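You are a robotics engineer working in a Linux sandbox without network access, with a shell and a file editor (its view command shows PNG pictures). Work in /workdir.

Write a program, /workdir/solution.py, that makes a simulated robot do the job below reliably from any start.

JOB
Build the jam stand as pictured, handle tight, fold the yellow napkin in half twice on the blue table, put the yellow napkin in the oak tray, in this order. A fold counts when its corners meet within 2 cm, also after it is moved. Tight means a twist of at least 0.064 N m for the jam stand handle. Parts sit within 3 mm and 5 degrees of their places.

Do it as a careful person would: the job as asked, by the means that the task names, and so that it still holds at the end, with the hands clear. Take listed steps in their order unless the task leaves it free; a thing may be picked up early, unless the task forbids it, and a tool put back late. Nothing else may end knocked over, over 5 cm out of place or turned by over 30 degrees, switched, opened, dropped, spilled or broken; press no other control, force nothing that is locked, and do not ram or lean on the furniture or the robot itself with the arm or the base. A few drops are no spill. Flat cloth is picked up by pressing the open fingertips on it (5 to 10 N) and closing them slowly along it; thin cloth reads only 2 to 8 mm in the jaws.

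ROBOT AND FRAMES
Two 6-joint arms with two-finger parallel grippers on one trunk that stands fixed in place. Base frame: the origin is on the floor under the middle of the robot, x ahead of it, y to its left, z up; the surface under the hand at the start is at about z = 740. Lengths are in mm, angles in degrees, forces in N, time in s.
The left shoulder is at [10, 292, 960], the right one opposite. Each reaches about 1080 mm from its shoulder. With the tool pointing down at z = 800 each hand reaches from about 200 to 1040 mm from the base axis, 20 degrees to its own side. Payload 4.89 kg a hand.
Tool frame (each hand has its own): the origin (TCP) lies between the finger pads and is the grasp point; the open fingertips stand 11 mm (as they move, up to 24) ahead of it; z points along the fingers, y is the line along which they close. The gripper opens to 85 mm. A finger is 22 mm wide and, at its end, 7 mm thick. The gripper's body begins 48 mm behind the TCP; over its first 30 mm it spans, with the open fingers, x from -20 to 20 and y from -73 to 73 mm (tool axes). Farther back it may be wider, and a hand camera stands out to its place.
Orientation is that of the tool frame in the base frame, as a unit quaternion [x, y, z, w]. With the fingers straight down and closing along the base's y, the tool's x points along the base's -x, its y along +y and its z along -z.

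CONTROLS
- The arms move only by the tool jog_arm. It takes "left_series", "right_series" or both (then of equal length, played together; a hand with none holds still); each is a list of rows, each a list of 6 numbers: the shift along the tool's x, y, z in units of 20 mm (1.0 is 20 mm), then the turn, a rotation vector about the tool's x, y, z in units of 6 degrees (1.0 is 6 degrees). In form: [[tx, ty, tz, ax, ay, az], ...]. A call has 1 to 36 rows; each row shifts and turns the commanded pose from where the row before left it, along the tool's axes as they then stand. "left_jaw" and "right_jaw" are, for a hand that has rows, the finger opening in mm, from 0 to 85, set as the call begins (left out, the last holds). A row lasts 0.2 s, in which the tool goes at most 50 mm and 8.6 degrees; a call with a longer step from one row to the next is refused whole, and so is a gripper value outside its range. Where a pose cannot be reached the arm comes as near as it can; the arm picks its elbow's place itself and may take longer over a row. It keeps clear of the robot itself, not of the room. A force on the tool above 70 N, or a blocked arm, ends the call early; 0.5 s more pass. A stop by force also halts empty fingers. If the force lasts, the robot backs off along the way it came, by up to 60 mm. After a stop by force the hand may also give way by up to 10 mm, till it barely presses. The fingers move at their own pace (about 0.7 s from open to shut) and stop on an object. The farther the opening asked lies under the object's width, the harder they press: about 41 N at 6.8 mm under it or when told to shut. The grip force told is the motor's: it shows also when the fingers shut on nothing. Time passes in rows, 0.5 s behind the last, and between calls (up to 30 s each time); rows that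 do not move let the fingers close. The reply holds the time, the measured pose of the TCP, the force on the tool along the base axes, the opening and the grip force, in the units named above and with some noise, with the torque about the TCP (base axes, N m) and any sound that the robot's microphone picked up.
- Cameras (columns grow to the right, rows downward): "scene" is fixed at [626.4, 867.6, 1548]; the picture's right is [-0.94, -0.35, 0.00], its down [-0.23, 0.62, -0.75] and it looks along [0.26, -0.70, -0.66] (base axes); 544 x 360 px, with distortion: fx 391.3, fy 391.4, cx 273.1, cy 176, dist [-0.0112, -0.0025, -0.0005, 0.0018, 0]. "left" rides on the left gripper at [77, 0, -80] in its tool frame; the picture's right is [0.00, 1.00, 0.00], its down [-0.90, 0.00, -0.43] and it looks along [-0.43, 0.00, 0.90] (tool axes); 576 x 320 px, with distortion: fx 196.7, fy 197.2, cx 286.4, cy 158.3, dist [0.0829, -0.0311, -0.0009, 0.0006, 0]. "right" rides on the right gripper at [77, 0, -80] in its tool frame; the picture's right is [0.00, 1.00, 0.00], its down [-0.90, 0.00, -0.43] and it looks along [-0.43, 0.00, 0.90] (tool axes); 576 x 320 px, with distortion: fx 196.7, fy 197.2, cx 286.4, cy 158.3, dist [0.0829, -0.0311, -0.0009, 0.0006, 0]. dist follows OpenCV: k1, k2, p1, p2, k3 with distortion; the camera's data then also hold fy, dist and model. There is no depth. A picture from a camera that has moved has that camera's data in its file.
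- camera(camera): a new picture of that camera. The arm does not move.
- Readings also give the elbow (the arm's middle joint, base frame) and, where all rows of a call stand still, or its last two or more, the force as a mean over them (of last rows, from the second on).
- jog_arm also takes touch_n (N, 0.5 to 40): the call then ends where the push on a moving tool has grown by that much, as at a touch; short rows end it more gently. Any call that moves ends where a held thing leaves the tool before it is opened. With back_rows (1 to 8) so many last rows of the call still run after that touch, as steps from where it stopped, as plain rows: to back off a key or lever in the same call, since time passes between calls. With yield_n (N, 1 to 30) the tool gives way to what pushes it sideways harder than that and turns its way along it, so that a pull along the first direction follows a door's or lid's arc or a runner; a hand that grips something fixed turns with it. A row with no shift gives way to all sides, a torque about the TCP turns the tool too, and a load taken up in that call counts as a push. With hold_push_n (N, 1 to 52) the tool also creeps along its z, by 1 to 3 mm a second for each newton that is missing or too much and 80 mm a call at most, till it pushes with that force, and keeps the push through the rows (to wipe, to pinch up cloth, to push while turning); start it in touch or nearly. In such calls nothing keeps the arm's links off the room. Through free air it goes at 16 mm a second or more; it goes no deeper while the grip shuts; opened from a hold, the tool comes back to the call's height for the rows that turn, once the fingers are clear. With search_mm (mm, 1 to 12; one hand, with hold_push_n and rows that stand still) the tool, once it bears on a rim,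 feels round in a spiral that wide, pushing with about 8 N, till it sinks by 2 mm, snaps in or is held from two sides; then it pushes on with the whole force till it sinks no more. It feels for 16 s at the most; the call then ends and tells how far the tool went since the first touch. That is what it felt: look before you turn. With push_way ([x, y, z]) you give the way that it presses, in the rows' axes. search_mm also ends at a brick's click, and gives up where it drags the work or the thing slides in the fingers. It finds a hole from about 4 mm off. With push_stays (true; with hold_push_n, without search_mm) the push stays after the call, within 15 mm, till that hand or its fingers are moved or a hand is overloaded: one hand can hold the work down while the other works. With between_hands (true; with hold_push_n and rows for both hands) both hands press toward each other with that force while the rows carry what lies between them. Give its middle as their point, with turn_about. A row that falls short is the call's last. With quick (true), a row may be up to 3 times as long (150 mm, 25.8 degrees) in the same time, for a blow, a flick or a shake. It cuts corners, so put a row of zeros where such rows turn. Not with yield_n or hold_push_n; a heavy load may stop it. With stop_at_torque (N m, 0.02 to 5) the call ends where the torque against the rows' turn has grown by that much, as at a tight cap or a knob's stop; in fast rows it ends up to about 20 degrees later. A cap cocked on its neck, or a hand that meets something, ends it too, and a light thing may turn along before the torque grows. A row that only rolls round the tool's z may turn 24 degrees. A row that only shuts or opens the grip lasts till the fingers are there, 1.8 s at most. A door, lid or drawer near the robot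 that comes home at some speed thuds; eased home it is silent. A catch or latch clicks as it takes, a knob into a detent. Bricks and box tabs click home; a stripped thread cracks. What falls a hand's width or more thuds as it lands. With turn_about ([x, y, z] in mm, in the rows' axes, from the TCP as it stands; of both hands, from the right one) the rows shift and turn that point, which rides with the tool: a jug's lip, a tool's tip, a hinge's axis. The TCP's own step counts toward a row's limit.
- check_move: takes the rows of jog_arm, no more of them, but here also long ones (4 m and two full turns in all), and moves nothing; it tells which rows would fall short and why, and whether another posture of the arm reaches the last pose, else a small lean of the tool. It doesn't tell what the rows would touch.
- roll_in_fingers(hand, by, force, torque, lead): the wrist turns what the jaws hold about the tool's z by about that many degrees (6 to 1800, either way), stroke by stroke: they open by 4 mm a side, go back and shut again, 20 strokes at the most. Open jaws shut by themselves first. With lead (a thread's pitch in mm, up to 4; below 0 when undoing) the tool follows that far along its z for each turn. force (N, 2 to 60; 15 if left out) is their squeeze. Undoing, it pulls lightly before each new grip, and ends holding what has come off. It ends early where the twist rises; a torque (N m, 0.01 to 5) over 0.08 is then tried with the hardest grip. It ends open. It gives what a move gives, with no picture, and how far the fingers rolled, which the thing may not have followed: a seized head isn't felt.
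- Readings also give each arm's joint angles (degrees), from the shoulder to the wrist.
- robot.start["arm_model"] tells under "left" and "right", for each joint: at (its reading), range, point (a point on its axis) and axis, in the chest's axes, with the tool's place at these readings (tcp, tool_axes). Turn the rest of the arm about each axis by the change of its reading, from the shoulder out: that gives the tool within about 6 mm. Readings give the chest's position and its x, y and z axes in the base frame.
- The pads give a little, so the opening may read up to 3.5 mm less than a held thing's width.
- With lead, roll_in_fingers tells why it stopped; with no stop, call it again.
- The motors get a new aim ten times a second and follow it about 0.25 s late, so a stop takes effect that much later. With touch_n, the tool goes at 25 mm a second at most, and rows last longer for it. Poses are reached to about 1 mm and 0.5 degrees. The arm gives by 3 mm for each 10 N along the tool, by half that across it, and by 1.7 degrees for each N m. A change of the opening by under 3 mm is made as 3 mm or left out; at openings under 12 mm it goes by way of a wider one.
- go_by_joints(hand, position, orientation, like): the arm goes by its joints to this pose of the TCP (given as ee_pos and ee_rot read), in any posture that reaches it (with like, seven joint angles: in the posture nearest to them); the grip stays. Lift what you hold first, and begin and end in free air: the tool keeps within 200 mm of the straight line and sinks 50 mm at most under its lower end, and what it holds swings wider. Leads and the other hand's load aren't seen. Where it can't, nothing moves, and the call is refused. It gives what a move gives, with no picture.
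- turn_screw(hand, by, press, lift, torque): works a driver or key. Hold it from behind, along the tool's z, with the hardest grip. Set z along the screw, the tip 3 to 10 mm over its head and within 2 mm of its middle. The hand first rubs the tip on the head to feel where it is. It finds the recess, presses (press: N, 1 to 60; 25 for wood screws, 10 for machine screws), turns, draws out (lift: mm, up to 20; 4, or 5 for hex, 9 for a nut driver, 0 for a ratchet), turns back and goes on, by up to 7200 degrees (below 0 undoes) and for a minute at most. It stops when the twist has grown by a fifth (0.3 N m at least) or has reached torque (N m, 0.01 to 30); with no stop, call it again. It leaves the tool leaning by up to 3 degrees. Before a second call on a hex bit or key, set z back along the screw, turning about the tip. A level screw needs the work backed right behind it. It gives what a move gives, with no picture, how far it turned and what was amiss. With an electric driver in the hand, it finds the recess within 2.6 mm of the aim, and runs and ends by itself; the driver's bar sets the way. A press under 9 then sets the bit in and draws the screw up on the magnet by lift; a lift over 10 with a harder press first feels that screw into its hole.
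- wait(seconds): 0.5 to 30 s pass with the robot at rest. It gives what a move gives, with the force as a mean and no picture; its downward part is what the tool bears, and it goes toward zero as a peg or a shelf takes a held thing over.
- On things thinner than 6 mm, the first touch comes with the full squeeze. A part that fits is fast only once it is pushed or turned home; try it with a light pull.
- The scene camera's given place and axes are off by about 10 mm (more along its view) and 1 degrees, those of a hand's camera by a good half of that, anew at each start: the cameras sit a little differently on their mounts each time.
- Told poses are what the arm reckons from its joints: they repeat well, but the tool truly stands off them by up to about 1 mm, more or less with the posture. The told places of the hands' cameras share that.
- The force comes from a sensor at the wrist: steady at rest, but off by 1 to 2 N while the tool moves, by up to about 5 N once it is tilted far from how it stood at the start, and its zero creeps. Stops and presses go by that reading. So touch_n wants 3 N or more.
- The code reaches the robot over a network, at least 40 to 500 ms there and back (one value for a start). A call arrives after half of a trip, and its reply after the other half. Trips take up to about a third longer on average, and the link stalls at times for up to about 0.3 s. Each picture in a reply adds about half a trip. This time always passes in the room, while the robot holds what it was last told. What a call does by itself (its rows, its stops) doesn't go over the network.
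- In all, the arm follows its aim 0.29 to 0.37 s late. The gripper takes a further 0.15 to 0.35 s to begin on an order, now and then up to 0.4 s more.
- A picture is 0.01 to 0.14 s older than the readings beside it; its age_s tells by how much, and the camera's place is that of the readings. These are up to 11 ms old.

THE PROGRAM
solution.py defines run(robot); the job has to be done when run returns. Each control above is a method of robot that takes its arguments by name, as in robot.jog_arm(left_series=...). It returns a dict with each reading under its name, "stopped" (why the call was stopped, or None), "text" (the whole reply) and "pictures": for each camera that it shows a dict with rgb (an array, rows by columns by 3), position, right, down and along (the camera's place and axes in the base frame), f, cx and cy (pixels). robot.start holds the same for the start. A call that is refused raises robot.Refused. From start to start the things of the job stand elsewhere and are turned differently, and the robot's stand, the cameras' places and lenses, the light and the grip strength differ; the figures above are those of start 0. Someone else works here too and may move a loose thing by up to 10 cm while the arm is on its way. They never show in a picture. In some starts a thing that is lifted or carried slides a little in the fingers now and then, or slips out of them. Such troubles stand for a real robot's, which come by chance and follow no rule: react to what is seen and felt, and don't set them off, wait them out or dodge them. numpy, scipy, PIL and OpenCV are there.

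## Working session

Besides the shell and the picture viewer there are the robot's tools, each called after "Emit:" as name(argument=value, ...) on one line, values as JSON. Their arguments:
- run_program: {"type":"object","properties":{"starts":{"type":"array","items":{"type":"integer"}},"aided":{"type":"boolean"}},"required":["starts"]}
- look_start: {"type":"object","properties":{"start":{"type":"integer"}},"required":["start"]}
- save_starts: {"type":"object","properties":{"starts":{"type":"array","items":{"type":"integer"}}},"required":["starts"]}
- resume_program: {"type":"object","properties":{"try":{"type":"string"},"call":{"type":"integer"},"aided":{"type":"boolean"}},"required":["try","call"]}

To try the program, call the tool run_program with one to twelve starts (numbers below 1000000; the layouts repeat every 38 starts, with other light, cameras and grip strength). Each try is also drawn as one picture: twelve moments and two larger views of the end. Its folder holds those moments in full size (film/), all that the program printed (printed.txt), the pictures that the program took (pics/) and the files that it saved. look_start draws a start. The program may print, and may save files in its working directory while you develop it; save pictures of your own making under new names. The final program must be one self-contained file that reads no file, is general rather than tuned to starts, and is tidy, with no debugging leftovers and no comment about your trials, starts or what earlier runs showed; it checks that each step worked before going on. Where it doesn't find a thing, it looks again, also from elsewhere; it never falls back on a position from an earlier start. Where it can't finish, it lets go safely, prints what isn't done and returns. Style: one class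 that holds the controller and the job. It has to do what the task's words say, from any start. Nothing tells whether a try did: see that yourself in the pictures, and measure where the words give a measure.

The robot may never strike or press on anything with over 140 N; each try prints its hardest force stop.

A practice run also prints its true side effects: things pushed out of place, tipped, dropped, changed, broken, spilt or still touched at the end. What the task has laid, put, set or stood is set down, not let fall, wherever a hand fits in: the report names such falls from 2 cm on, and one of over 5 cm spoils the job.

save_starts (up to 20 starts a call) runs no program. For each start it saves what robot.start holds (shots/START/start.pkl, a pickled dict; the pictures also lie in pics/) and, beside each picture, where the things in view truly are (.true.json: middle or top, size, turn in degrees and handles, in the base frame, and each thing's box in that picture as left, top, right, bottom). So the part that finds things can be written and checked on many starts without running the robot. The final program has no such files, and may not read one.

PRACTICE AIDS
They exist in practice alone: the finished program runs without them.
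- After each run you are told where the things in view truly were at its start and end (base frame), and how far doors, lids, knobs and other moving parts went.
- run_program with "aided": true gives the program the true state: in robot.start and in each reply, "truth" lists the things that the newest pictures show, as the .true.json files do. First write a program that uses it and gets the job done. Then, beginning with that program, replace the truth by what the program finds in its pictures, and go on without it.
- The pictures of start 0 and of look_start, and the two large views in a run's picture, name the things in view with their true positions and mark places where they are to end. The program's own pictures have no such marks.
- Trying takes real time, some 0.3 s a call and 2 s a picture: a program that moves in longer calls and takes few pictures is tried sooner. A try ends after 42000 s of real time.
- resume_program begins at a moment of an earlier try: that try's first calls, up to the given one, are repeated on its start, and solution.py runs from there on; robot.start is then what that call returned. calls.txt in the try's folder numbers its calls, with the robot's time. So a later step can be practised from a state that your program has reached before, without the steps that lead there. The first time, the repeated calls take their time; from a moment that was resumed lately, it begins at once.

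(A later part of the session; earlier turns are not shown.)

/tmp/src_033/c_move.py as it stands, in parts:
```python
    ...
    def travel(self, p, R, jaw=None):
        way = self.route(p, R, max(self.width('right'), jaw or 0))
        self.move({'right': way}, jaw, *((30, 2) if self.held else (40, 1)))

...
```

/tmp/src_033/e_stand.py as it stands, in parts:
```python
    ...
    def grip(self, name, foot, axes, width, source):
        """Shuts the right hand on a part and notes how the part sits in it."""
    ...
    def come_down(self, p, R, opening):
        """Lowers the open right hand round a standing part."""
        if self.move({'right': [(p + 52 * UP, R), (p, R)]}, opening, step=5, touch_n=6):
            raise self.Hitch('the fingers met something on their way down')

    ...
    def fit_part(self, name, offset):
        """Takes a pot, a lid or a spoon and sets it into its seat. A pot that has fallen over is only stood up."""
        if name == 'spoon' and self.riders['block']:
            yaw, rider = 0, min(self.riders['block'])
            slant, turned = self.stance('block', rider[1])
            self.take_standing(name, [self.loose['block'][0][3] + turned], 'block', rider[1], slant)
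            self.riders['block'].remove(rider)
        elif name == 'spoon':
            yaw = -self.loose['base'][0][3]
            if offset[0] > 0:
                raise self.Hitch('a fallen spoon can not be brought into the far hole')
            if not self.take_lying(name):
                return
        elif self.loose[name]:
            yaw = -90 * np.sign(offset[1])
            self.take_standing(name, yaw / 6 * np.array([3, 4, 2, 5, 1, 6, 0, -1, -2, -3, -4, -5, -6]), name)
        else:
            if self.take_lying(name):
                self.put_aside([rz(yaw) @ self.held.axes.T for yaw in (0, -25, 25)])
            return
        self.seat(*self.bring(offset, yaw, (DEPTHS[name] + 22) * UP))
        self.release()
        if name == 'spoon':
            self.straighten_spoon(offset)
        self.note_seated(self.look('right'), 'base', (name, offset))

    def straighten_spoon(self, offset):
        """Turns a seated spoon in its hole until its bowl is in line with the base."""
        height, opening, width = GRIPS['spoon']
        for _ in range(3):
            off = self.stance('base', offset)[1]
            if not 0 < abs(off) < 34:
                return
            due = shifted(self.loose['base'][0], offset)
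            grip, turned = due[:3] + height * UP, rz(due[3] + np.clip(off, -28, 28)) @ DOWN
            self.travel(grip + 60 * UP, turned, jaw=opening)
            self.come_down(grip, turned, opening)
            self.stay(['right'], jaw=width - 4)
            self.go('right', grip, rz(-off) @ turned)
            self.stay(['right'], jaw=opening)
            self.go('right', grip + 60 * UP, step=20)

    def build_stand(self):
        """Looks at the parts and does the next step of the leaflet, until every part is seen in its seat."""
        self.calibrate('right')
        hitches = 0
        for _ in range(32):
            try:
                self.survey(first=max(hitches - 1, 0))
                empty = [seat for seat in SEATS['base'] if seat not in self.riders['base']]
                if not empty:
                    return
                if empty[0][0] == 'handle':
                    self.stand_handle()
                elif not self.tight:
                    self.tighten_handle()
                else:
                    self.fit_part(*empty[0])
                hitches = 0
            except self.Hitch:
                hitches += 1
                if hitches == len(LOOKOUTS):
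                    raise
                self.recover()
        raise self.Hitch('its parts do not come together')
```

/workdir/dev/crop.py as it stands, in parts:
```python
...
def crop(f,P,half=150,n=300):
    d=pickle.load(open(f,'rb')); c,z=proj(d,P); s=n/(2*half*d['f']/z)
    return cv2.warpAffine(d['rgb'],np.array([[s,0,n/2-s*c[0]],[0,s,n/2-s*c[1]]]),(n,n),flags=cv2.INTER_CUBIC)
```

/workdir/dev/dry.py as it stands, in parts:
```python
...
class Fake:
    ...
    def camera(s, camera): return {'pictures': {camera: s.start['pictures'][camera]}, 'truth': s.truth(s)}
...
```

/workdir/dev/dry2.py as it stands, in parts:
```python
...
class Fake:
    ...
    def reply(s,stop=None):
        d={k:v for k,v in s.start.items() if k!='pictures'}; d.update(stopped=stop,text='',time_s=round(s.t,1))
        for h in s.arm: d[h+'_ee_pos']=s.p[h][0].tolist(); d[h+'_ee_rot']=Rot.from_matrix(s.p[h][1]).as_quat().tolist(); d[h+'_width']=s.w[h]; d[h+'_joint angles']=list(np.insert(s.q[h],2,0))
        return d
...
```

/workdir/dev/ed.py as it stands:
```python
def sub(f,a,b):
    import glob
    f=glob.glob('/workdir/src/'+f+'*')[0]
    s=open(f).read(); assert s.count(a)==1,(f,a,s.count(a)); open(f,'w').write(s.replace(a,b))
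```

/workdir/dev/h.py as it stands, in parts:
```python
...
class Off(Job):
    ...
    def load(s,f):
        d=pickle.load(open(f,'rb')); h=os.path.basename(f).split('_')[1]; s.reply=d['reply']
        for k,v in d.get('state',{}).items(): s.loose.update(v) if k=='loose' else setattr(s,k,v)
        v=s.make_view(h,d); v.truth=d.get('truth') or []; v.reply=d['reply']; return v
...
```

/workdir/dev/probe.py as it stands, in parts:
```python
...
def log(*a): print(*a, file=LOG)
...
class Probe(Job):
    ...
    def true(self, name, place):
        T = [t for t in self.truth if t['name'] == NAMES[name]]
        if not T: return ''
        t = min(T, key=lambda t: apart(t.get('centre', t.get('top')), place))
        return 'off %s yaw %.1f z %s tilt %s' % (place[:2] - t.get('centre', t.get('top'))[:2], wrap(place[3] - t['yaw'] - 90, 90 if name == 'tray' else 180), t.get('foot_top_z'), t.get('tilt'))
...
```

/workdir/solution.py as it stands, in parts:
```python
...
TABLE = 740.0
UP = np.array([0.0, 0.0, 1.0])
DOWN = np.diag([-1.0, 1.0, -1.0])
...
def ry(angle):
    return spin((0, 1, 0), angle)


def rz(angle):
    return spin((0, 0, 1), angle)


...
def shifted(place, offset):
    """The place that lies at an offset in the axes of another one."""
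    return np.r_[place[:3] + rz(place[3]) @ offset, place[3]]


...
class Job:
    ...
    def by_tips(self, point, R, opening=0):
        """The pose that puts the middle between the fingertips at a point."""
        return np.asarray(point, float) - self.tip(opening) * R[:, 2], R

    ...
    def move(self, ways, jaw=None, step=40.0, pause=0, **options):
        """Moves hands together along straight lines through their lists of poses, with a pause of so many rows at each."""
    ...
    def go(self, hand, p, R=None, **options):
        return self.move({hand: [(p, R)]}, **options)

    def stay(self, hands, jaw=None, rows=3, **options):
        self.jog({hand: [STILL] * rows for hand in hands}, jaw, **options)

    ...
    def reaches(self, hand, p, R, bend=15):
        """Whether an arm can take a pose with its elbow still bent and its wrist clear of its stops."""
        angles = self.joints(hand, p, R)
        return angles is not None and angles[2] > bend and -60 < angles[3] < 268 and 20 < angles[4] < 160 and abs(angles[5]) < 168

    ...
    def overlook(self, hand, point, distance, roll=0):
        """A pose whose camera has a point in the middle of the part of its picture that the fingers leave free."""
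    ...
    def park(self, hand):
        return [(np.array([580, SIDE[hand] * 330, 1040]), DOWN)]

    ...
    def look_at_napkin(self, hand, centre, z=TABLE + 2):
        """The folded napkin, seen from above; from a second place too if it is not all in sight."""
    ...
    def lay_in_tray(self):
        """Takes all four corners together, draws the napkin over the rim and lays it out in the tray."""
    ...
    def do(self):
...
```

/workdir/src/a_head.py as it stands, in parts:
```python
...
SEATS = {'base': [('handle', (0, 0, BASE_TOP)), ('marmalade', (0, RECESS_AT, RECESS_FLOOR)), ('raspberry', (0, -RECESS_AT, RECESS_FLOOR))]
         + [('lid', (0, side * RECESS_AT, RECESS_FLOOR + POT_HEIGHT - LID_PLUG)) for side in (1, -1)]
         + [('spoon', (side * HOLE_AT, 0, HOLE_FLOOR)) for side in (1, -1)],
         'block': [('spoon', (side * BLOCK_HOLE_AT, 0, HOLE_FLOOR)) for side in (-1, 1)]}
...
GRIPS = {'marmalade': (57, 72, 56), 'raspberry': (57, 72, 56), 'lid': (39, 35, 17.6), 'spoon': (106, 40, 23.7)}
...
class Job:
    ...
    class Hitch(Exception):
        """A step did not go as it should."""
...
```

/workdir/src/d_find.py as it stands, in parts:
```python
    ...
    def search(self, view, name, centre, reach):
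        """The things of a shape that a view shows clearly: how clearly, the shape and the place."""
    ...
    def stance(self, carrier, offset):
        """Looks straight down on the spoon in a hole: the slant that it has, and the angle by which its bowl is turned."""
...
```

```bash
cd /workdir; cat > dev/x6.py <<'EOF'
from PIL import Image
def snap(robot, tag):
    for cam in ('scene', 'right'):
        Image.fromarray(robot.camera(camera=cam)['pictures'][cam]['rgb']).save('s_%s_%s.png' % (tag, cam))
def run(robot):
    d = pickle.load(open('/workdir/runs/034_start2017/p223_right_find_tray-lay_in_tray.pkl','rb'))
    class R:
        start = dict(pickle.load(open('/workdir/shots/3/start.pkl','rb')), **{k: v for k, v in robot.start.items()})
        def __getattr__(s, k): return getattr(robot, k)
    self = Probe(R())
    for k, v in d['state'].items(): setattr(self, k, v)
    tray = np.array([939.7, 376.1, 740., -1.1])
    snap(robot, '00')
    corner, way_in, yaw = shifted(tray, (66, 66, 5))[:3], rz(45 + tray[3])[:, 0], tray[3]
    lean = next((lean for lean in range(0, 45, 2) if self.reaches('left', corner + 32 * UP, ry(-lean) @ rz(yaw) @ DOWN, 38)), 45)
    R = ry(-lean) @ rz(yaw) @ DOWN
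    log('lean', lean)
    for k, (back, height) in enumerate(((170, 66), (130, 48), (90, 30), (45, 19), (0, 8))):
        self.move({'left': [self.by_tips(corner - back * way_in + height * UP, R)]}, step=15)
        snap(robot, '%02d' % (k + 1))
    self.go('left', *self.by_tips(corner + 11 * UP, R, 14), jaw=14)
    self.stay(['left'], rows=2)
    snap(robot, '06')
    self.move({'left': [self.by_tips(corner + shift - 30 * R[:, 2], R, 20) for shift in (11 * UP + 8 * way_in, 90 * UP)]}, step=15)
    snap(robot, '07')
    self.move({'right': self.park('right')})
    self.napkin = self.look_at_napkin('left', tray, TABLE + 8)
EOF
python -c "print(2017%38)"; cat src/[a-y]_*.py dev/probe.py dev/x6.py > solution.py; python -m py_compile solution.py
```

```text
3
```

Emit:
resume_program(try="034_start2017", call=222)

```text
start 2017: the program ran to its end; ended at 600 s after 29 calls; force stops 0; side effects: none; picture: runs/035_start2017/film.png
truly, at the start (base frame, mm): jam stand base middle [684.0, -273.0, 755.0], turned -89.0 degrees; marmalade pot middle [793.0, -251.0, 770.0], turned -86.0 degrees; jam pot lid middle [913.0, -189.0, 754.0], turned -73.0 degrees; raspberry jam pot middle [804.0, -328.0, 770.0], turned -84.0 degrees; jam pot lid middle [835.0, -411.0, 754.0], turned -102.0 degrees; jam spoon middle [703.0, -433.0, 804.0], turned -91.0 degrees; jam spoon middle [755.0, -433.0, 804.0], turned -91.0 degrees; jam stand handle middle [1019.0, -276.0, 751.0], turned 164.0 degrees; yellow napkin middle [835.0, 25.0, 741.0], its own corners [[637.0, 177.0, 741.0], [679.0, -172.0, 741.0], [1034.0, -129.0, 741.0], [991.0, 221.0, 741.0]], 99% lying open; blue table top [960.0, 20.0, 740.0], turned -90.0 degrees; napkin tray top [939.0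, 374.0, 745.0], turned -91.0 degrees; spoon block middle [729.0, -433.0, 751.0], turned -91.0 degrees
truly, at the end (base frame, mm): jam stand base middle [683.0, -273.0, 755.0], turned -89.0 degrees; marmalade pot middle [682.0, -220.0, 783.0], turned -131.0 degrees; jam pot lid middle [683.0, -326.0, 821.0], turned -27.0 degrees; raspberry jam pot middle [683.0, -326.0, 783.0], turned -40.0 degrees; jam pot lid middle [682.0, -220.0, 821.0], turned -133.0 degrees; jam spoon middle [714.0, -272.0, 804.0], turned -90.0 degrees; jam spoon middle [651.0, -274.0, 804.0], turned -89.0 degrees; jam stand handle middle [683.0, -273.0, 820.0], turned -34.0 degrees; yellow napkin middle [932.0, 420.0, 758.0], its own corners [[1030.0, 477.0, 756.0], [1029.0, 474.0, 762.0], [1031.0, 472.0, 764.0], [1025.0, 483.0, 755.0]], 20% lying open; blue table top [960.0, 20.0, 740.0], turned -90.0 degrees; napkin tray top [939.0, 374.0, 745.0], turned -91.0 degrees; oak tray middle [939.0, 374.0, 757.0], turned -91.0 degrees; spoon block middle [729.0, -433.0, 751.0], turned -91.0 degrees; toast rack middle [1210.0, 520.0, 800.0], turned -78.0 degrees; leaflet middle [1202.0, 169.0, 873.0], turned -91.0 degrees
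```

```bash
cd /workdir; cat runs/035_start2017/log.txt | cut -c1-200; python - <<'EOF'
from PIL import Image
import glob
fs = sorted(glob.glob('runs/035_start2017/s_*_scene.png'))
W,H=544,360
ims=[]
for f in fs:
    a=Image.open(f).crop((0,120,300,360)).resize((480,384), Image.LANCZOS)
    ims.append(a)
o=Image.new('RGB',(480*4,384*2))
for i,a in enumerate(ims): o.paste(a,(480*(i%4),384*(i//4)))
o.save('/tmp/o.png')
fs = sorted(glob.glob('runs/035_start2017/s_*_right.png'))
o=Image.new('RGB',(480*4,400*2))
for i,f in enumerate(fs): o.paste(Image.open(f).crop((160,40,400,240)).resize((480,400), Image.LANCZOS),(480*(i%4),400*(i//4)))
o.save('/tmp/o2.png')
EOF
```

```text
lean 18
1 L 575.2  [876.4, 323.3, 833.8] F [-1.2, -1.2, -0.8] w 2.7 35.5  
2 L 577.5  [906.2, 350.7, 815.6] F [-1.5, -2.1, -0.5] w 2.7 35.6  
3 L 579.8  [934.5, 378.5, 798.5] F [-1.1, -1.7, -0.4] w 2.7 35.4  
4 L 582.2  [966.4, 409.6, 787.2] F [-0.9, -1.8, -0.4] w 2.7 35.8  
5 L 584.8  [999.8, 440.6, 777.1] F [-1.1, -2.7, 2.2] w 2.7 35.4  
6 L 587.4  [999.7, 440.7, 777.7] F [-1.0, -1.2, -0.7] w 14.0 0.1  
7 L 588.6  [999.7, 440.7, 777.7] F [-0.97, -1.48, -0.77] w 14.0 0.1  
8 L 592.2  [990.5, 440.9, 886.8] F [-0.8, -1.4, -0.9] w 14.0 0.2  
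9 R 596.3  [579.8, -329.2, 1039.0] F [0.0, 0.2, 0.4] w 85.0 0.0  
10 L 598.0 look_at_napkin [944.4, 375.8, 960.4] F [-0.8, -1.1, -0.8] w 84.6 0.0  
11 LOOK left look_at_napkin
   CLOTH (array([936.6, 428.4, 748. ]), np.float64(-24.4), array([168.7, 173.6]), np.False_)
12 L 600.1 look_at_napkin [961.7, 416.1, 985.1] F [-0.9, -1.9, -0.6] w 84.6 0.0  
13 LOOK left look_at_napkin
   CLOTH (array([936.3, 427.9, 748. ]), np.float64(-24.2), array([168.8, 172.1]), np.False_)
```

View /tmp/o2.png

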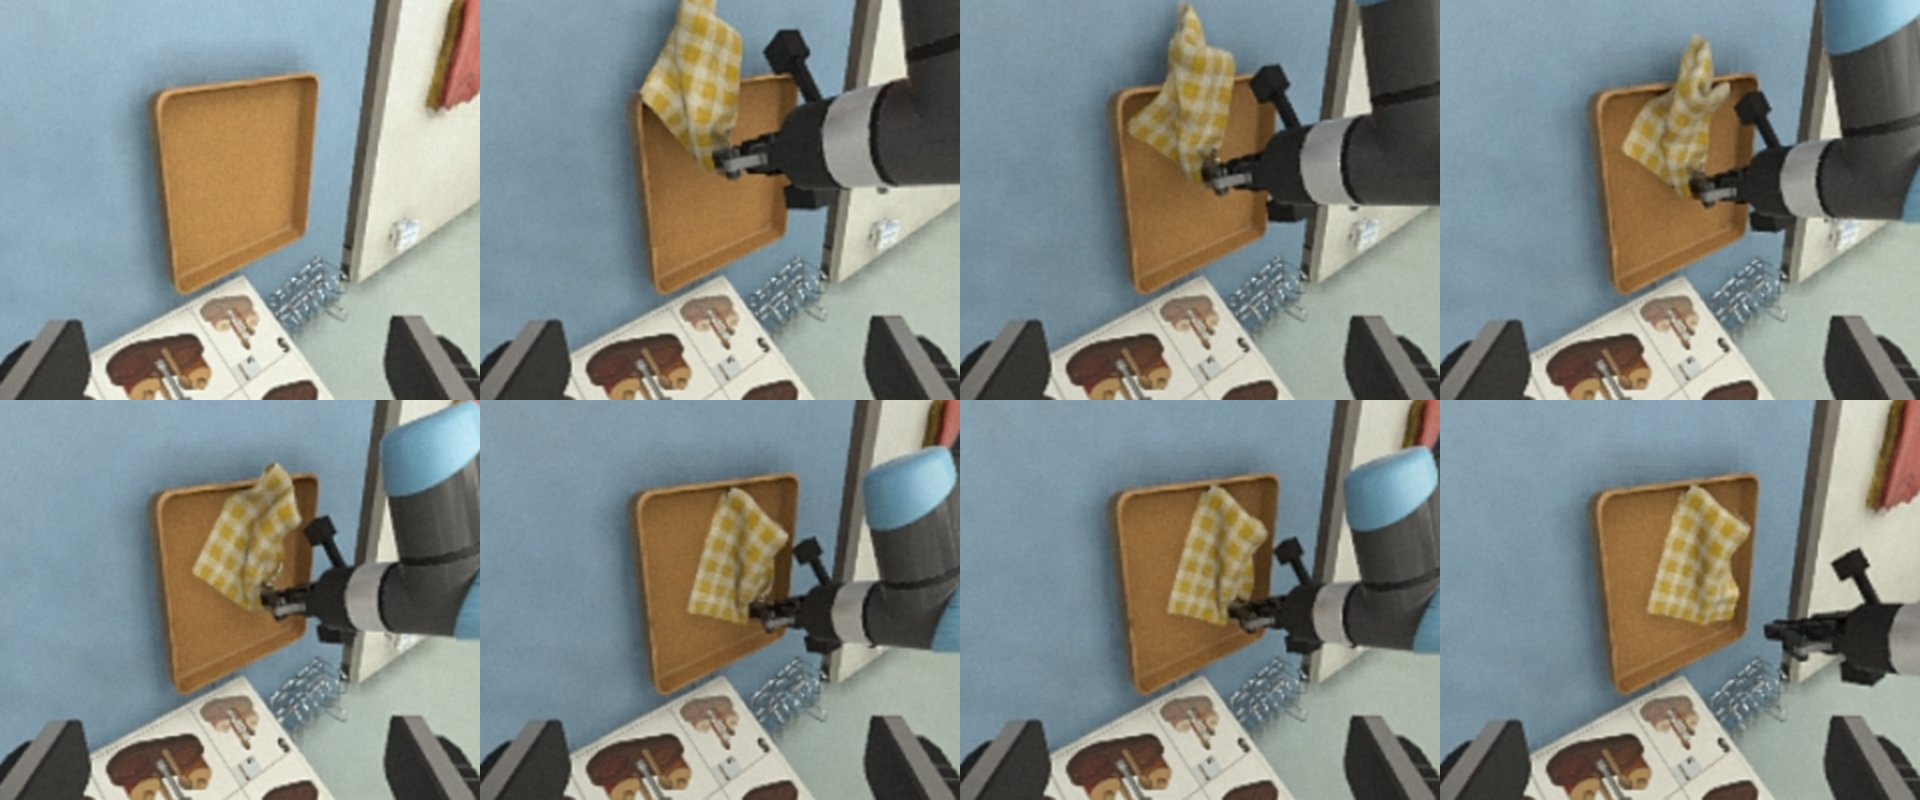

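View /tmp/o.png

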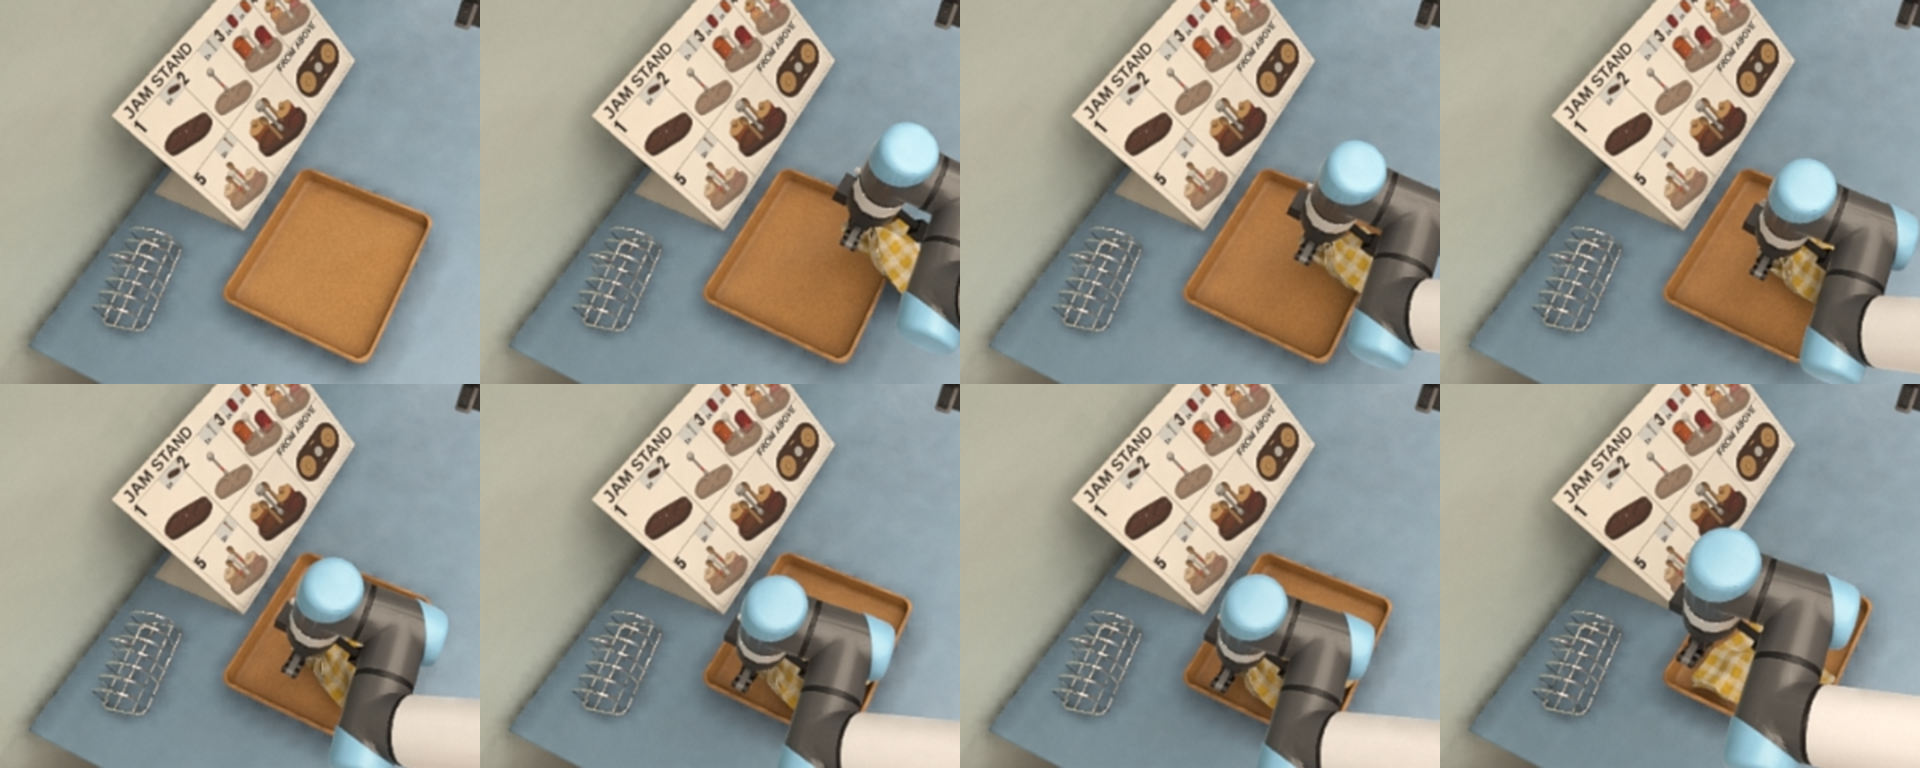

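```bash
cd /workdir; cat > dev/tr1.py <<'EOF'
import re,glob,sys,numpy as np
rows=[]
for run in sys.argv[1:]:
  for f in sorted(glob.glob('/workdir/runs/%s_start*/log.txt'%run)):
    t=open(f).read()
    tr=re.findall(r'TRAY \[\s*([^\]]*)\]',t)
    if len(tr)<2: continue
    tray=np.array(tr[-1].split(),float)
    tail=t[t.rfind('TRAY'):]
    m=re.findall(r'CLOTH \(array\(\[([^\]]*)\]\), np.float64\(([^)]*)\), array\(\[([^\]]*)\]',tail)
    if not m: continue
    c=np.array(m[-1][0].split(','),float); yaw=float(m[-1][1]); s=np.array(m[-1][2].split(','),float)
    F=re.search(r'L [\d.]+ lay_in_tray \S+ \S+ \S+ F \[([^\]]*)\]',tail)
    rows.append((tray[0]-tray[1],f.split('/')[-2],tray.round(),(c[:2]-tray[:2]).round(),round(yaw-tray[3]),s.round(),F and F.group(1)))
for r in sorted(rows,key=lambda r:r[0]): print(round(r[0]),*r[1:])
EOF
python dev/tr1.py 031 033 034
```

```text
354 034_start2018 [766. 412. 740.   5.] [-6.  9.] -3 [177. 181.] -1.2, -0.6, 3.5
374 034_start2012 [808. 434. 740.  15.] [-11.   5.] -4 [176. 180.] -0.7, -0.6, 2.7
387 034_start2015 [812. 426. 740.  -1.] [-8.  8.] -3 [178. 180.] -0.9, -0.6, 0.6
387 034_start2013 [827. 440. 740. -19.] [-3.  8.] -1 [178. 179.] -1.3, -0.7, 6.4
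447 034_start2023 [880. 433. 740.  22.] [-12.   4.] -3 [175. 178.] -0.8, -0.9, 3.0
476 034_start2014 [904. 428. 740.   4.] [-8.  6.] -2 [173. 179.] -0.9, -1.2, 4.8
483 034_start2019 [892. 409. 740.  24.] [-13.   3.] -4 [176. 177.] 0.7, -1.1, 2.6
487 034_start2020 [905. 418. 740.  16.] [-9.  5.] -3 [173. 178.] -0.1, -0.6, 3.4
487 034_start2021 [880. 392. 740.   0.] [-6.  7.] -4 [175. 180.] -1.0, -1.9, 8.5
522 034_start2016 [919. 397. 740. -12.] [-4.  5.] 1 [174. 180.] -1.7, -1.6, 11.0
564 034_start2017 [940. 376. 740.  -1.] [-3. 54.] -26 [168. 173.] -2.0, -2.7, 3.2
566 034_start2022 [955. 388. 740.  -1.] [-3.  6.] 0 [173. 179.] 0.1, -1.2, 5.3
```

```bash
cd /workdir; cat > dev/x6.py <<'EOF'
from PIL import Image
def snap(robot, tag):
    for cam in ('right',):
        Image.fromarray(robot.camera(camera=cam)['pictures'][cam]['rgb']).save('s_%s_%s.png' % (tag, cam))
def run(robot):
    d = pickle.load(open('/workdir/runs/034_start2017/p223_right_find_tray-lay_in_tray.pkl','rb'))
    class R:
        start = dict(pickle.load(open('/workdir/shots/3/start.pkl','rb')), **{k: v for k, v in robot.start.items()})
        def __getattr__(s, k): return getattr(robot, k)
    self = Probe(R())
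    for k, v in d['state'].items(): setattr(self, k, v)
    tray = np.array([939.7, 376.1, 740., -1.1])
    self.go('right', *self.overlook('right', (700, 230, TABLE), 430, 42), jaw=85)
    snap(robot, '00')
    corner, way_in, yaw = shifted(tray, (66, 66, 5))[:3], rz(45 + tray[3])[:, 0], tray[3]
    lean = next((lean for lean in range(0, 45, 2) if self.reaches('left', corner + 32 * UP, ry(-lean) @ rz(yaw) @ DOWN, 38)), 45)
    R = ry(-lean) @ rz(yaw) @ DOWN
    p0, R0 = self.aim['left']; p1, R1 = self.by_tips(corner - 170 * way_in + 66 * UP, R)
    S = Slerp([0, 1], Rotation.from_matrix([R0, R1]))
    for k in range(1, 8):
        self.go('left', p0 + (p1 - p0) * k / 7, S(k / 7).as_matrix(), step=15)
        snap(robot, '%02d' % k)
EOF
cat src/[a-y]_*.py dev/probe.py dev/x6.py > solution.py; python -m py_compile solution.py
cat > dev/m6.py <<'EOF'
from PIL import Image
import glob,sys
fs = sorted(glob.glob('/workdir/runs/%s/s_*_right.png'%sys.argv[1]))
box=tuple(map(int,sys.argv[2].split(','))) if len(sys.argv)>2 else (150,20,420,245)
o=Image.new('RGB',(480*4,400*((len(fs)+3)//4)))
for i,f in enumerate(fs): o.paste(Image.open(f).crop(box).resize((480,400), Image.LANCZOS),(480*(i%4),400*(i//4)))
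o.save('/tmp/o.png')
EOF
```

```text
(no output)
```

Emit:
resume_program(try="034_start2017", call=222)

```text
start 2017: the program ran to its end; ended at 586 s after 16 calls; force stops 0; side effects: tea napkin is still touched; picture: runs/036_start2017/film.png
truly, at the start (base frame, mm): jam stand base middle [684.0, -273.0, 755.0], turned -89.0 degrees; marmalade pot middle [793.0, -251.0, 770.0], turned -86.0 degrees; jam pot lid middle [913.0, -189.0, 754.0], turned -73.0 degrees; raspberry jam pot middle [804.0, -328.0, 770.0], turned -84.0 degrees; jam pot lid middle [835.0, -411.0, 754.0], turned -102.0 degrees; jam spoon middle [703.0, -433.0, 804.0], turned -91.0 degrees; jam spoon middle [755.0, -433.0, 804.0], turned -91.0 degrees; jam stand handle middle [1019.0, -276.0, 751.0], turned 164.0 degrees; yellow napkin middle [835.0, 25.0, 741.0], its own corners [[637.0, 177.0, 741.0], [679.0, -172.0, 741.0], [1034.0, -129.0, 741.0], [991.0, 221.0, 741.0]], 99% lying open; blue table top [960.0, 20.0, 740.0], turned -90.0 degrees; napkin tray top [939.0, 374.0, 745.0], turned -91.0 degrees; spoon block middle [729.0, -433.0, 751.0], turned -91.0 degrees
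truly, at the end (base frame, mm): jam stand base middle [683.0, -273.0, 755.0], turned -89.0 degrees; marmalade pot middle [682.0, -220.0, 783.0], turned -131.0 degrees; jam pot lid middle [683.0, -326.0, 821.0], turned -27.0 degrees; raspberry jam pot middle [683.0, -326.0, 783.0], turned -40.0 degrees; jam pot lid middle [682.0, -220.0, 821.0], turned -133.0 degrees; jam spoon middle [714.0, -272.0, 804.0], turned -90.0 degrees; jam spoon middle [651.0, -274.0, 804.0], turned -89.0 degrees; jam stand handle middle [683.0, -273.0, 820.0], turned -34.0 degrees; yellow napkin middle [806.0, 326.0, 782.0], its own corners [[896.0, 323.0, 840.0], [887.0, 322.0, 842.0], [886.0, 322.0, 843.0], [894.0, 323.0, 840.0]], 11% lying open; blue table top [960.0, 20.0, 740.0], turned -90.0 degrees; napkin tray top [939.0, 374.0, 745.0], turned -91.0 degrees; oak tray middle [939.0, 374.0, 757.0], turned -91.0 degrees; leaflet middle [1202.0, 169.0, 873.0], turned -91.0 degrees; toast rack middle [1210.0, 520.0, 800.0], turned -78.0 degrees
```

```bash
cd /workdir; python dev/m6.py 036_start2017
```

```text
(no output)
```

View /tmp/o.png

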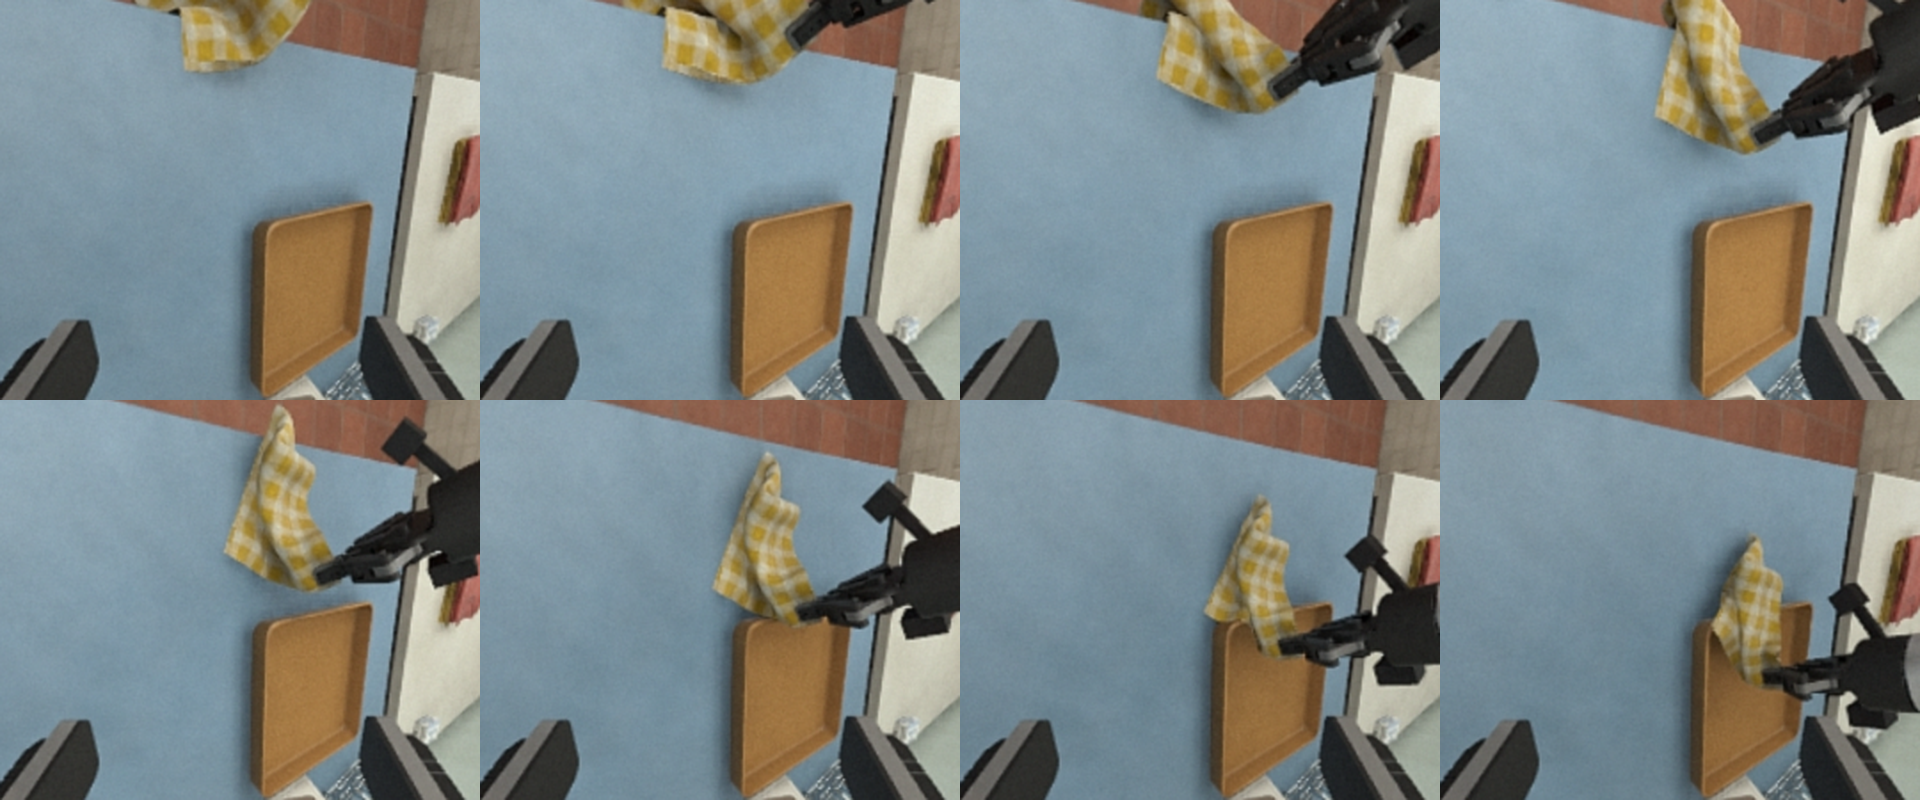

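```bash
cd /workdir; cp -r src /tmp/src_034
cat > dev/e36.py <<'EOF'
from ed import sub
s = open('/workdir/src/e_stand.py').read()
a, b = s.index('    def straighten_spoon'), s.index('    def build_stand')
s = s[:a] + '''    def twirl(self, grip, first, last, squeeze, opening):
        """Shuts the right hand on the bowl of a seated spoon at one yaw, and opens it at another."""
        self.travel(grip[:3] + 60 * UP, rz(grip[3] + first) @ DOWN, jaw=40)
        self.come_down(grip[:3], rz(grip[3] + first) @ DOWN, 40)
        self.stay(['right'], jaw=squeeze)
        self.go('right', grip[:3], rz(grip[3] + last) @ DOWN)
        self.stay(['right'], jaw=opening)
        self.go('right', grip[:3] + 60 * UP, step=20)

    def straighten_spoon(self, offset):
        """Turns a seated spoon in its hole until its bowl is in line with the base.

        A bowl that is nearly in line is turned by its edges. Any other is turned by its faces,
        at its very top, where the shut fingers can pass the knob of the handle.
        """
        height, opening, width = GRIPS['spoon']
        for _ in range(5):
            off = self.stance('base', offset)[1]
            if not off:
                return
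            due, across = shifted(self.loose['base'][0], offset), -90 * np.sign(off)
            if abs(off) < 34:
                first = np.clip(off, -28, 28)
                self.twirl(shifted(due, (0, 0, height)), first, first - off, width - 4, opening)
            else:
                top = shifted(due, (2 * np.sign(offset[0]), 0, height + 23))
                self.twirl(top, np.clip(off + across, -25, 25), across, 0, 14)
        raise self.Hitch('a spoon can not be set in line with the base')

''' + s[b:]
open('/workdir/src/e_stand.py', 'w').write(s)
sub('e_', """        if name == 'spoon':
            self.straighten_spoon(offset)
        self.note_seated""", "        self.note_seated")
sub('e_', """                if not empty:
                    return
""", """                if not empty:
                    for _, offset in SEATS['base'][-2:]:
                        self.straighten_spoon(offset)
                    return
""")
EOF
cd dev; python e36.py; cd ..; grep -c "come_down<straighten" runs/03[34]_*/log.txt | grep -v ":0"; grep -A3 -E "^[0-9]+ LOOK right fit_part" runs/034_start2012/log.txt | tail -12 | cut -c1-200; python - <<'EOF'
import json,glob
o=[]
for n in range(38):
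    T=json.load(open(glob.glob('/workdir/shots/%d/pics/*scene.true.json'%n)[0]))
    T=T if isinstance(T,list) else T.get('things',T)
    for t in T:
        if t['name']=='napkin tray': o.append((round(t['top'][0]),round(t['top'][1]),round((t['yaw']+45)%90-45),n))
print(sorted(o))
EOF
```

```text
runs/033_start2010/log.txt:1
runs/033_start2011/log.txt:1
runs/034_start2021/log.txt:1
   SITS base ('lid', (0, -53, 67)) True
131 R 361.6 travel<survey [810.1, -339.1, 1009.3] F [-0.41, -0.36, -0.72] w 84.8 0.0  
--
158 LOOK right fit_part
   FIT spoon [ 716.7 -320.7  746.    -6.6] moved [ 0.1  0.   0.  -0. ] sight 1.00 match 0.98 
   SITS base ('spoon', (32, 0, 6)) True
159 R 412.9 travel<survey [810.6, -340.3, 1010.1] F [-0.43, 0.13, -0.87] w 85.2 0.0  
--
176 LOOK right fit_part
   FIT spoon [ 653.1 -313.4  746.    -6.1] moved [-0.1  0.  -0.   0.5] sight 1.00 match 0.90 
   SITS base ('spoon', (-32, 0, 6)) True
177 R 451.3 travel<survey [809.5, -340.6, 1010.8] F [-0.35, -0.24, -0.6] w 84.8 0.0  
[(763, 411, 4, 4), (784, 410, -7, 35), (800, 400, -24, 19), (804, 416, 12, 12), (809, 433, 15, 36), (810, 402, 8, 32), (812, 425, -1, 1), (818, 412, -7, 16), (825, 438, -19, 37), (826, 414, 6, 13), (847, 379, 7, 11), (856, 398, -16, 10), (861, 430, -3, 18), (861, 433, -3, 21), (867, 418, -1, 23), (874, 410, -18, 20), (877, 423, 7, 22), (879, 431, 22, 9), (879, 435, 9, 29), (880, 383, 7, 31), (881, 395, 1, 7), (890, 406, 24, 5), (900, 374, -5, 15), (902, 364, 3, 24), (903, 428, 3, 0), (904, 393, -10, 28), (904, 417, 16, 6), (910, 413, 7, 25), (913, 417, -1, 33), (917, 377, 9, 17), (918, 399, -16, 30), (919, 419, -17, 26), (921, 396, -12, 2), (925, 399, -20, 34), (932, 404, 1, 27), (939, 374, -1, 3), (941, 431, 8, 14), (955, 385, -1, 8)]
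```

```bash
cd /workdir; cat > dev/e37.py <<'EOF'
from ed import sub
sub('f_', """        raised, start = ry(-45) @ rz(90) @ DOWN, np.array([self.table_edge - 27, y, TABLE])
        self.move({'left': [self.by_tips(start + (0, 15, 30), raised), self.by_tips(start + (0, 60, 70), rz(-30) @ raised)]}, step=15)
""", """        raised, start = ry(-45) @ rz(90) @ DOWN, np.array([self.table_edge, y, TABLE])
        self.move({'left': [self.by_tips(start + (-6, 4, 28), raised),
                            self.by_tips(start + (45, 55, 66), rz(-30) @ raised)]}, step=15)
""")
EOF
cd dev; python e37.py; cd ..; cat > dev/inj4.py <<'EOF'
from PIL import Image
SEATS['base'][:] = [s for s in SEATS['base'] if s[0] in ('handle', 'spoon')]
class Inj(Probe):
    shots = 0; mode = None
    def stance(self, carrier, offset):
        r = Probe.stance(self, carrier, offset)
        due = shifted(self.loose[carrier][0], offset)
        log('   STANCE', carrier, offset, round(r[1], 1), self.true('spoon', due), self.true('base', self.loose['base'][0]))
        return r
    def straighten_spoon(self, offset):
        Probe.straighten_spoon(self, offset)
        for _ in range(2):
            t = self.rng.choice([36, 42, 48, 58, 72, 90]); s = self.rng.choice([-1, 1]); log('INJECT', offset, -s * t)
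            due = shifted(self.loose['base'][0], offset)
            self.twirl(shifted(due, (2 * np.sign(offset[0]), 0, 129)), s * 35, s * (90 - t), 0, 14)
            Probe.straighten_spoon(self, offset)
    def snap(self):
        self.shots += 1
        Image.fromarray(self.robot.camera(camera='right')['pictures']['right']['rgb']).save('s_%02d_right.png' % self.shots); self.calls += 1
    def move(self, ways, *a, **k):
        if sys._getframe(1).f_code.co_name == 'lay_in_tray' and 'left' in ways:
            w = ways['left']
            if self.mode is None and len(w) == 2:
                self.mode = 1
                if self.V == 1:
                    st = np.array([self.table_edge, sys._getframe(1).f_locals['y'], TABLE])
                    w = [w[0], self.by_tips(st + (62, 45, 66), rz(-45) @ ry(-30) @ rz(90) @ DOWN)]
                self.go('right', *self.overlook('right', (600, 190, TABLE), 480, 36))
                for p in w:
                    Probe.move(self, {'left': [p]}, *a, **k); self.snap()
                return
            if self.mode == 1 and len(w) == 3:
                self.mode = 2
                Probe.move(self, {'left': w[:1]}, *a, **k); self.snap()
                Probe.move(self, {'left': w[1:]}, *a, **k); self.snap()
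                return
        return Probe.move(self, ways, *a, **k)
def run(robot):
    j = Inj(robot); j.rng = np.random.default_rng(int(abs(sum(robot.start['right_ee_pos'])) * 10) + int(robot.start['pictures']['scene']['rgb'].sum() % 1000))
    j.V = j.rng.integers(2); log('VAR', j.V)
    try: j.do()
    except Exception: log('FAILED', traceback.format_exc()); print(traceback.format_exc()[-600:])
    log('END', j.reply['time_s'])
EOF
cat src/[a-y]_*.py dev/probe.py dev/inj4.py > solution.py; python -m py_compile solution.py; cat dev/dry2.py | head -80
```

```text
"""kinematic dry run with vision replaced by a simple world"""
import sys, os, pickle, json, glob, traceback, numpy as np
sys.path.insert(0,'/workdir/dev')
exec(open('/workdir/dev/h.py').read())
from kin import Arm
Rot=Rotation
def truth(n):
    T={}
    for f in sorted(glob.glob(f'/workdir/shots/{n}/pics/*.true.json')):
        d=json.load(open(f)); d=d if isinstance(d,list) else d['things']
        for t in d: T[t['name'],str(t.get('centre',t.get('top')))]=t
    return list(T.values())
class Fake:
    class Refused(Exception): pass
    def __init__(s,n):
        s.start=pickle.load(open(f'/workdir/shots/{n}/start.pkl','rb')); s.k=0; s.t=0; s.n=n
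        s.arm={h:Arm(s.start,h) for h in HANDS}; s.q={h:s.arm[h].q0.copy() for h in s.arm}; s.w={h:85 for h in HANDS}
        s.p={h:(np.array(s.start[h+'_ee_pos'],float),Rot.from_quat(s.start[h+'_ee_rot']).as_matrix()) for h in s.arm}
    def reply(s,stop=None):
        d={k:v for k,v in s.start.items() if k!='pictures'}; d.update(stopped=stop,text='',time_s=round(s.t,1))
        for h in s.arm: d[h+'_ee_pos']=s.p[h][0].tolist(); d[h+'_ee_rot']=Rot.from_matrix(s.p[h][1]).as_quat().tolist(); d[h+'_width']=s.w[h]; d[h+'_joint angles']=list(np.insert(s.q[h],2,0))
        return d
    def roll_in_fingers(s,**a): s.t+=95; s.w['right']=36; return s.reply('the twist at the wrist rose to the torque asked for')
    def jog_arm(s,**a):
        json.dumps(a); s.k+=1; n=max(len(a.get(h+'_series',[])) for h in s.arm); s.t+=.2*n+.8; bad={}; near=1e9
        f,names=sys._getframe(),[]
        while f: names.append(f.f_code.co_name); (f.f_code.co_name=='grip' and s.__dict__.update(gw=f.f_locals['width'])); f=f.f_back
        for h in HANDS:
            if h+'_jaw' in a:
                s.w[h]=a[h+'_jaw']
                if 'grip' in names: s.w[h]=s.gw
                elif a[h+'_jaw']==0: s.w[h]=2.6
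                elif a[h+'_jaw']==25 and 'tighten_handle' in names: s.w[h]=28
        s.zmax=0
        if 'grip' in names: s.zg=s.p['right'][0][2]
        for i in range(n):
            W={}; s.zmax=max(s.zmax,s.p['right'][0][2])
            for h in s.arm:
                if h+'_series' in a:
                    r=np.array(a[h+'_series'][i]); assert np.linalg.norm(r[:3])<2.5 and np.linalg.norm(r[3:])<8.6/6
                    p,R=s.p[h]; s.p[h]=p+R@r[:3]*20,R@Rot.from_rotvec(r[3:]*6,degrees=True).as_matrix()
                    q,ok=s.arm[h].ik(*s.p[h],s.q[h]); lim=(q<s.arm[h].lim[:,0])|(q>s.arm[h].lim[:,1]); jump=np.abs(q-s.q[h]).max(); s.q[h]=q
                    if not ok or lim.any() or q[2]<6 or jump>28: bad.setdefault(h,(i,n,ok,lim.any(),s.p[h][0].round(),q.round(),round(jump)))
                x,R,P,A=s.arm[h].fk(s.q[h]); W[h]=np.vstack([np.linspace(P[j],P[j+1],6) for j in range(2,5)]+[np.linspace(P[5],x-90*R[:,2],5)])
                low=W[h][W[h][:,0]>560][:,2].min(initial=1e9)
                if low<800: bad.setdefault(h+'low',(i,round(low)))
            near=min(near,np.linalg.norm(W['left'][:,None]-W['right'][None],axis=2).min())
        if 'grip' in names: s.zs=[]
        if 'bring' in names and os.environ.get('Z'): print('   carry',round(s.zmax-s.zg))
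        if bad or near<150: print(s.n,'call',s.k,'<'.join(x for x in names[1:-3] if x not in('send','jog','move','go','persist')),bad,'near',round(near))
        return s.reply()
class Dry(Job):
    def world(s,T,shift=(0,0)):
        s.W={n:true(T,n) for n in list(s.loose)+['tray']}
        if not s.W['block']: s.W['block']=[np.mean(true(T,'spoon'),0)]
        for n in s.W:
            for p in s.W[n]: p[2]=740; p[3]=wrap(p[3],SHAPES[n].period or 360)
        for p in s.W['lying handle']:
            if np.sin(np.radians(p[3]))>0: p[3]=wrap(p[3]+180,360)
        s.W['base'][0][:2]+=shift; s.stage=0; s.folds=0
    def look(s,h): s.robot.t+=.3; return None
    V=(1, 3, ((-8, 40, 3), (-50, 45, 60)))
    def peek(s): pass
    def bowl(s,view,due,c): return due+np.array(eval(os.environ.get('B','(0,0,0,0)')))*(c=='tint')
    def solve_mounting(s,*a): return np.zeros(6)
    def find_table_edge(s,v): return 602
    def cloth(s,views,centre,z=742):
        if s.crest is not None: return SimpleNamespace(centre=np.r_[centre[:2],742.],yaw=0,size=np.array([180,180.]),whole=True,points=None)
        return SimpleNamespace(centre=np.array([835,25,742.]),yaw=7,size=np.array([357,347.]),whole=True,points=None)
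    def hems(s,n,point,yaw):
        if s.crest is None: return -175,175
        s.stage+=1; return (-150,200) if s.stage==1 else (25,200)
    def refine(s,view,name,guess,**o): return np.array(guess),1,1
    def note_seated(s,view,c,seat):
        if sys._getframe(1).f_code.co_name=='fit_part': s.riders[c].append(seat)
    def search(s,view,name,centre,reach): return [(1,name,p.copy()) for p in s.W[name]]
    def grip(s,name,foot,axes,width,source):
        Job.grip(s,name,foot,axes,width,source)
        if source!='block': s.W[source]=[p for p in s.W[source] if apart(p,s.pose('right')[0])>35]
    def release(s):
```

```bash
cd /workdir/dev; timeout 500 python dry2.py 3 4 8 19 2>&1 | tail -20 | cut -c1-220; cd ..; cat src/[a-y]_*.py dev/probe.py dev/inj4.py > solution.py
```

```text
The jam stand is built, and the napkin lies folded in the tray.
3 time 481 calls 140 cpu 9
The jam stand is built, and the napkin lies folded in the tray.
4 time 478 calls 140 cpu 7
The jam stand is built, and the napkin lies folded in the tray.
8 time 482 calls 140 cpu 6
The jam stand is built, and the napkin lies folded in the tray.
19 time 480 calls 140 cpu 5
```

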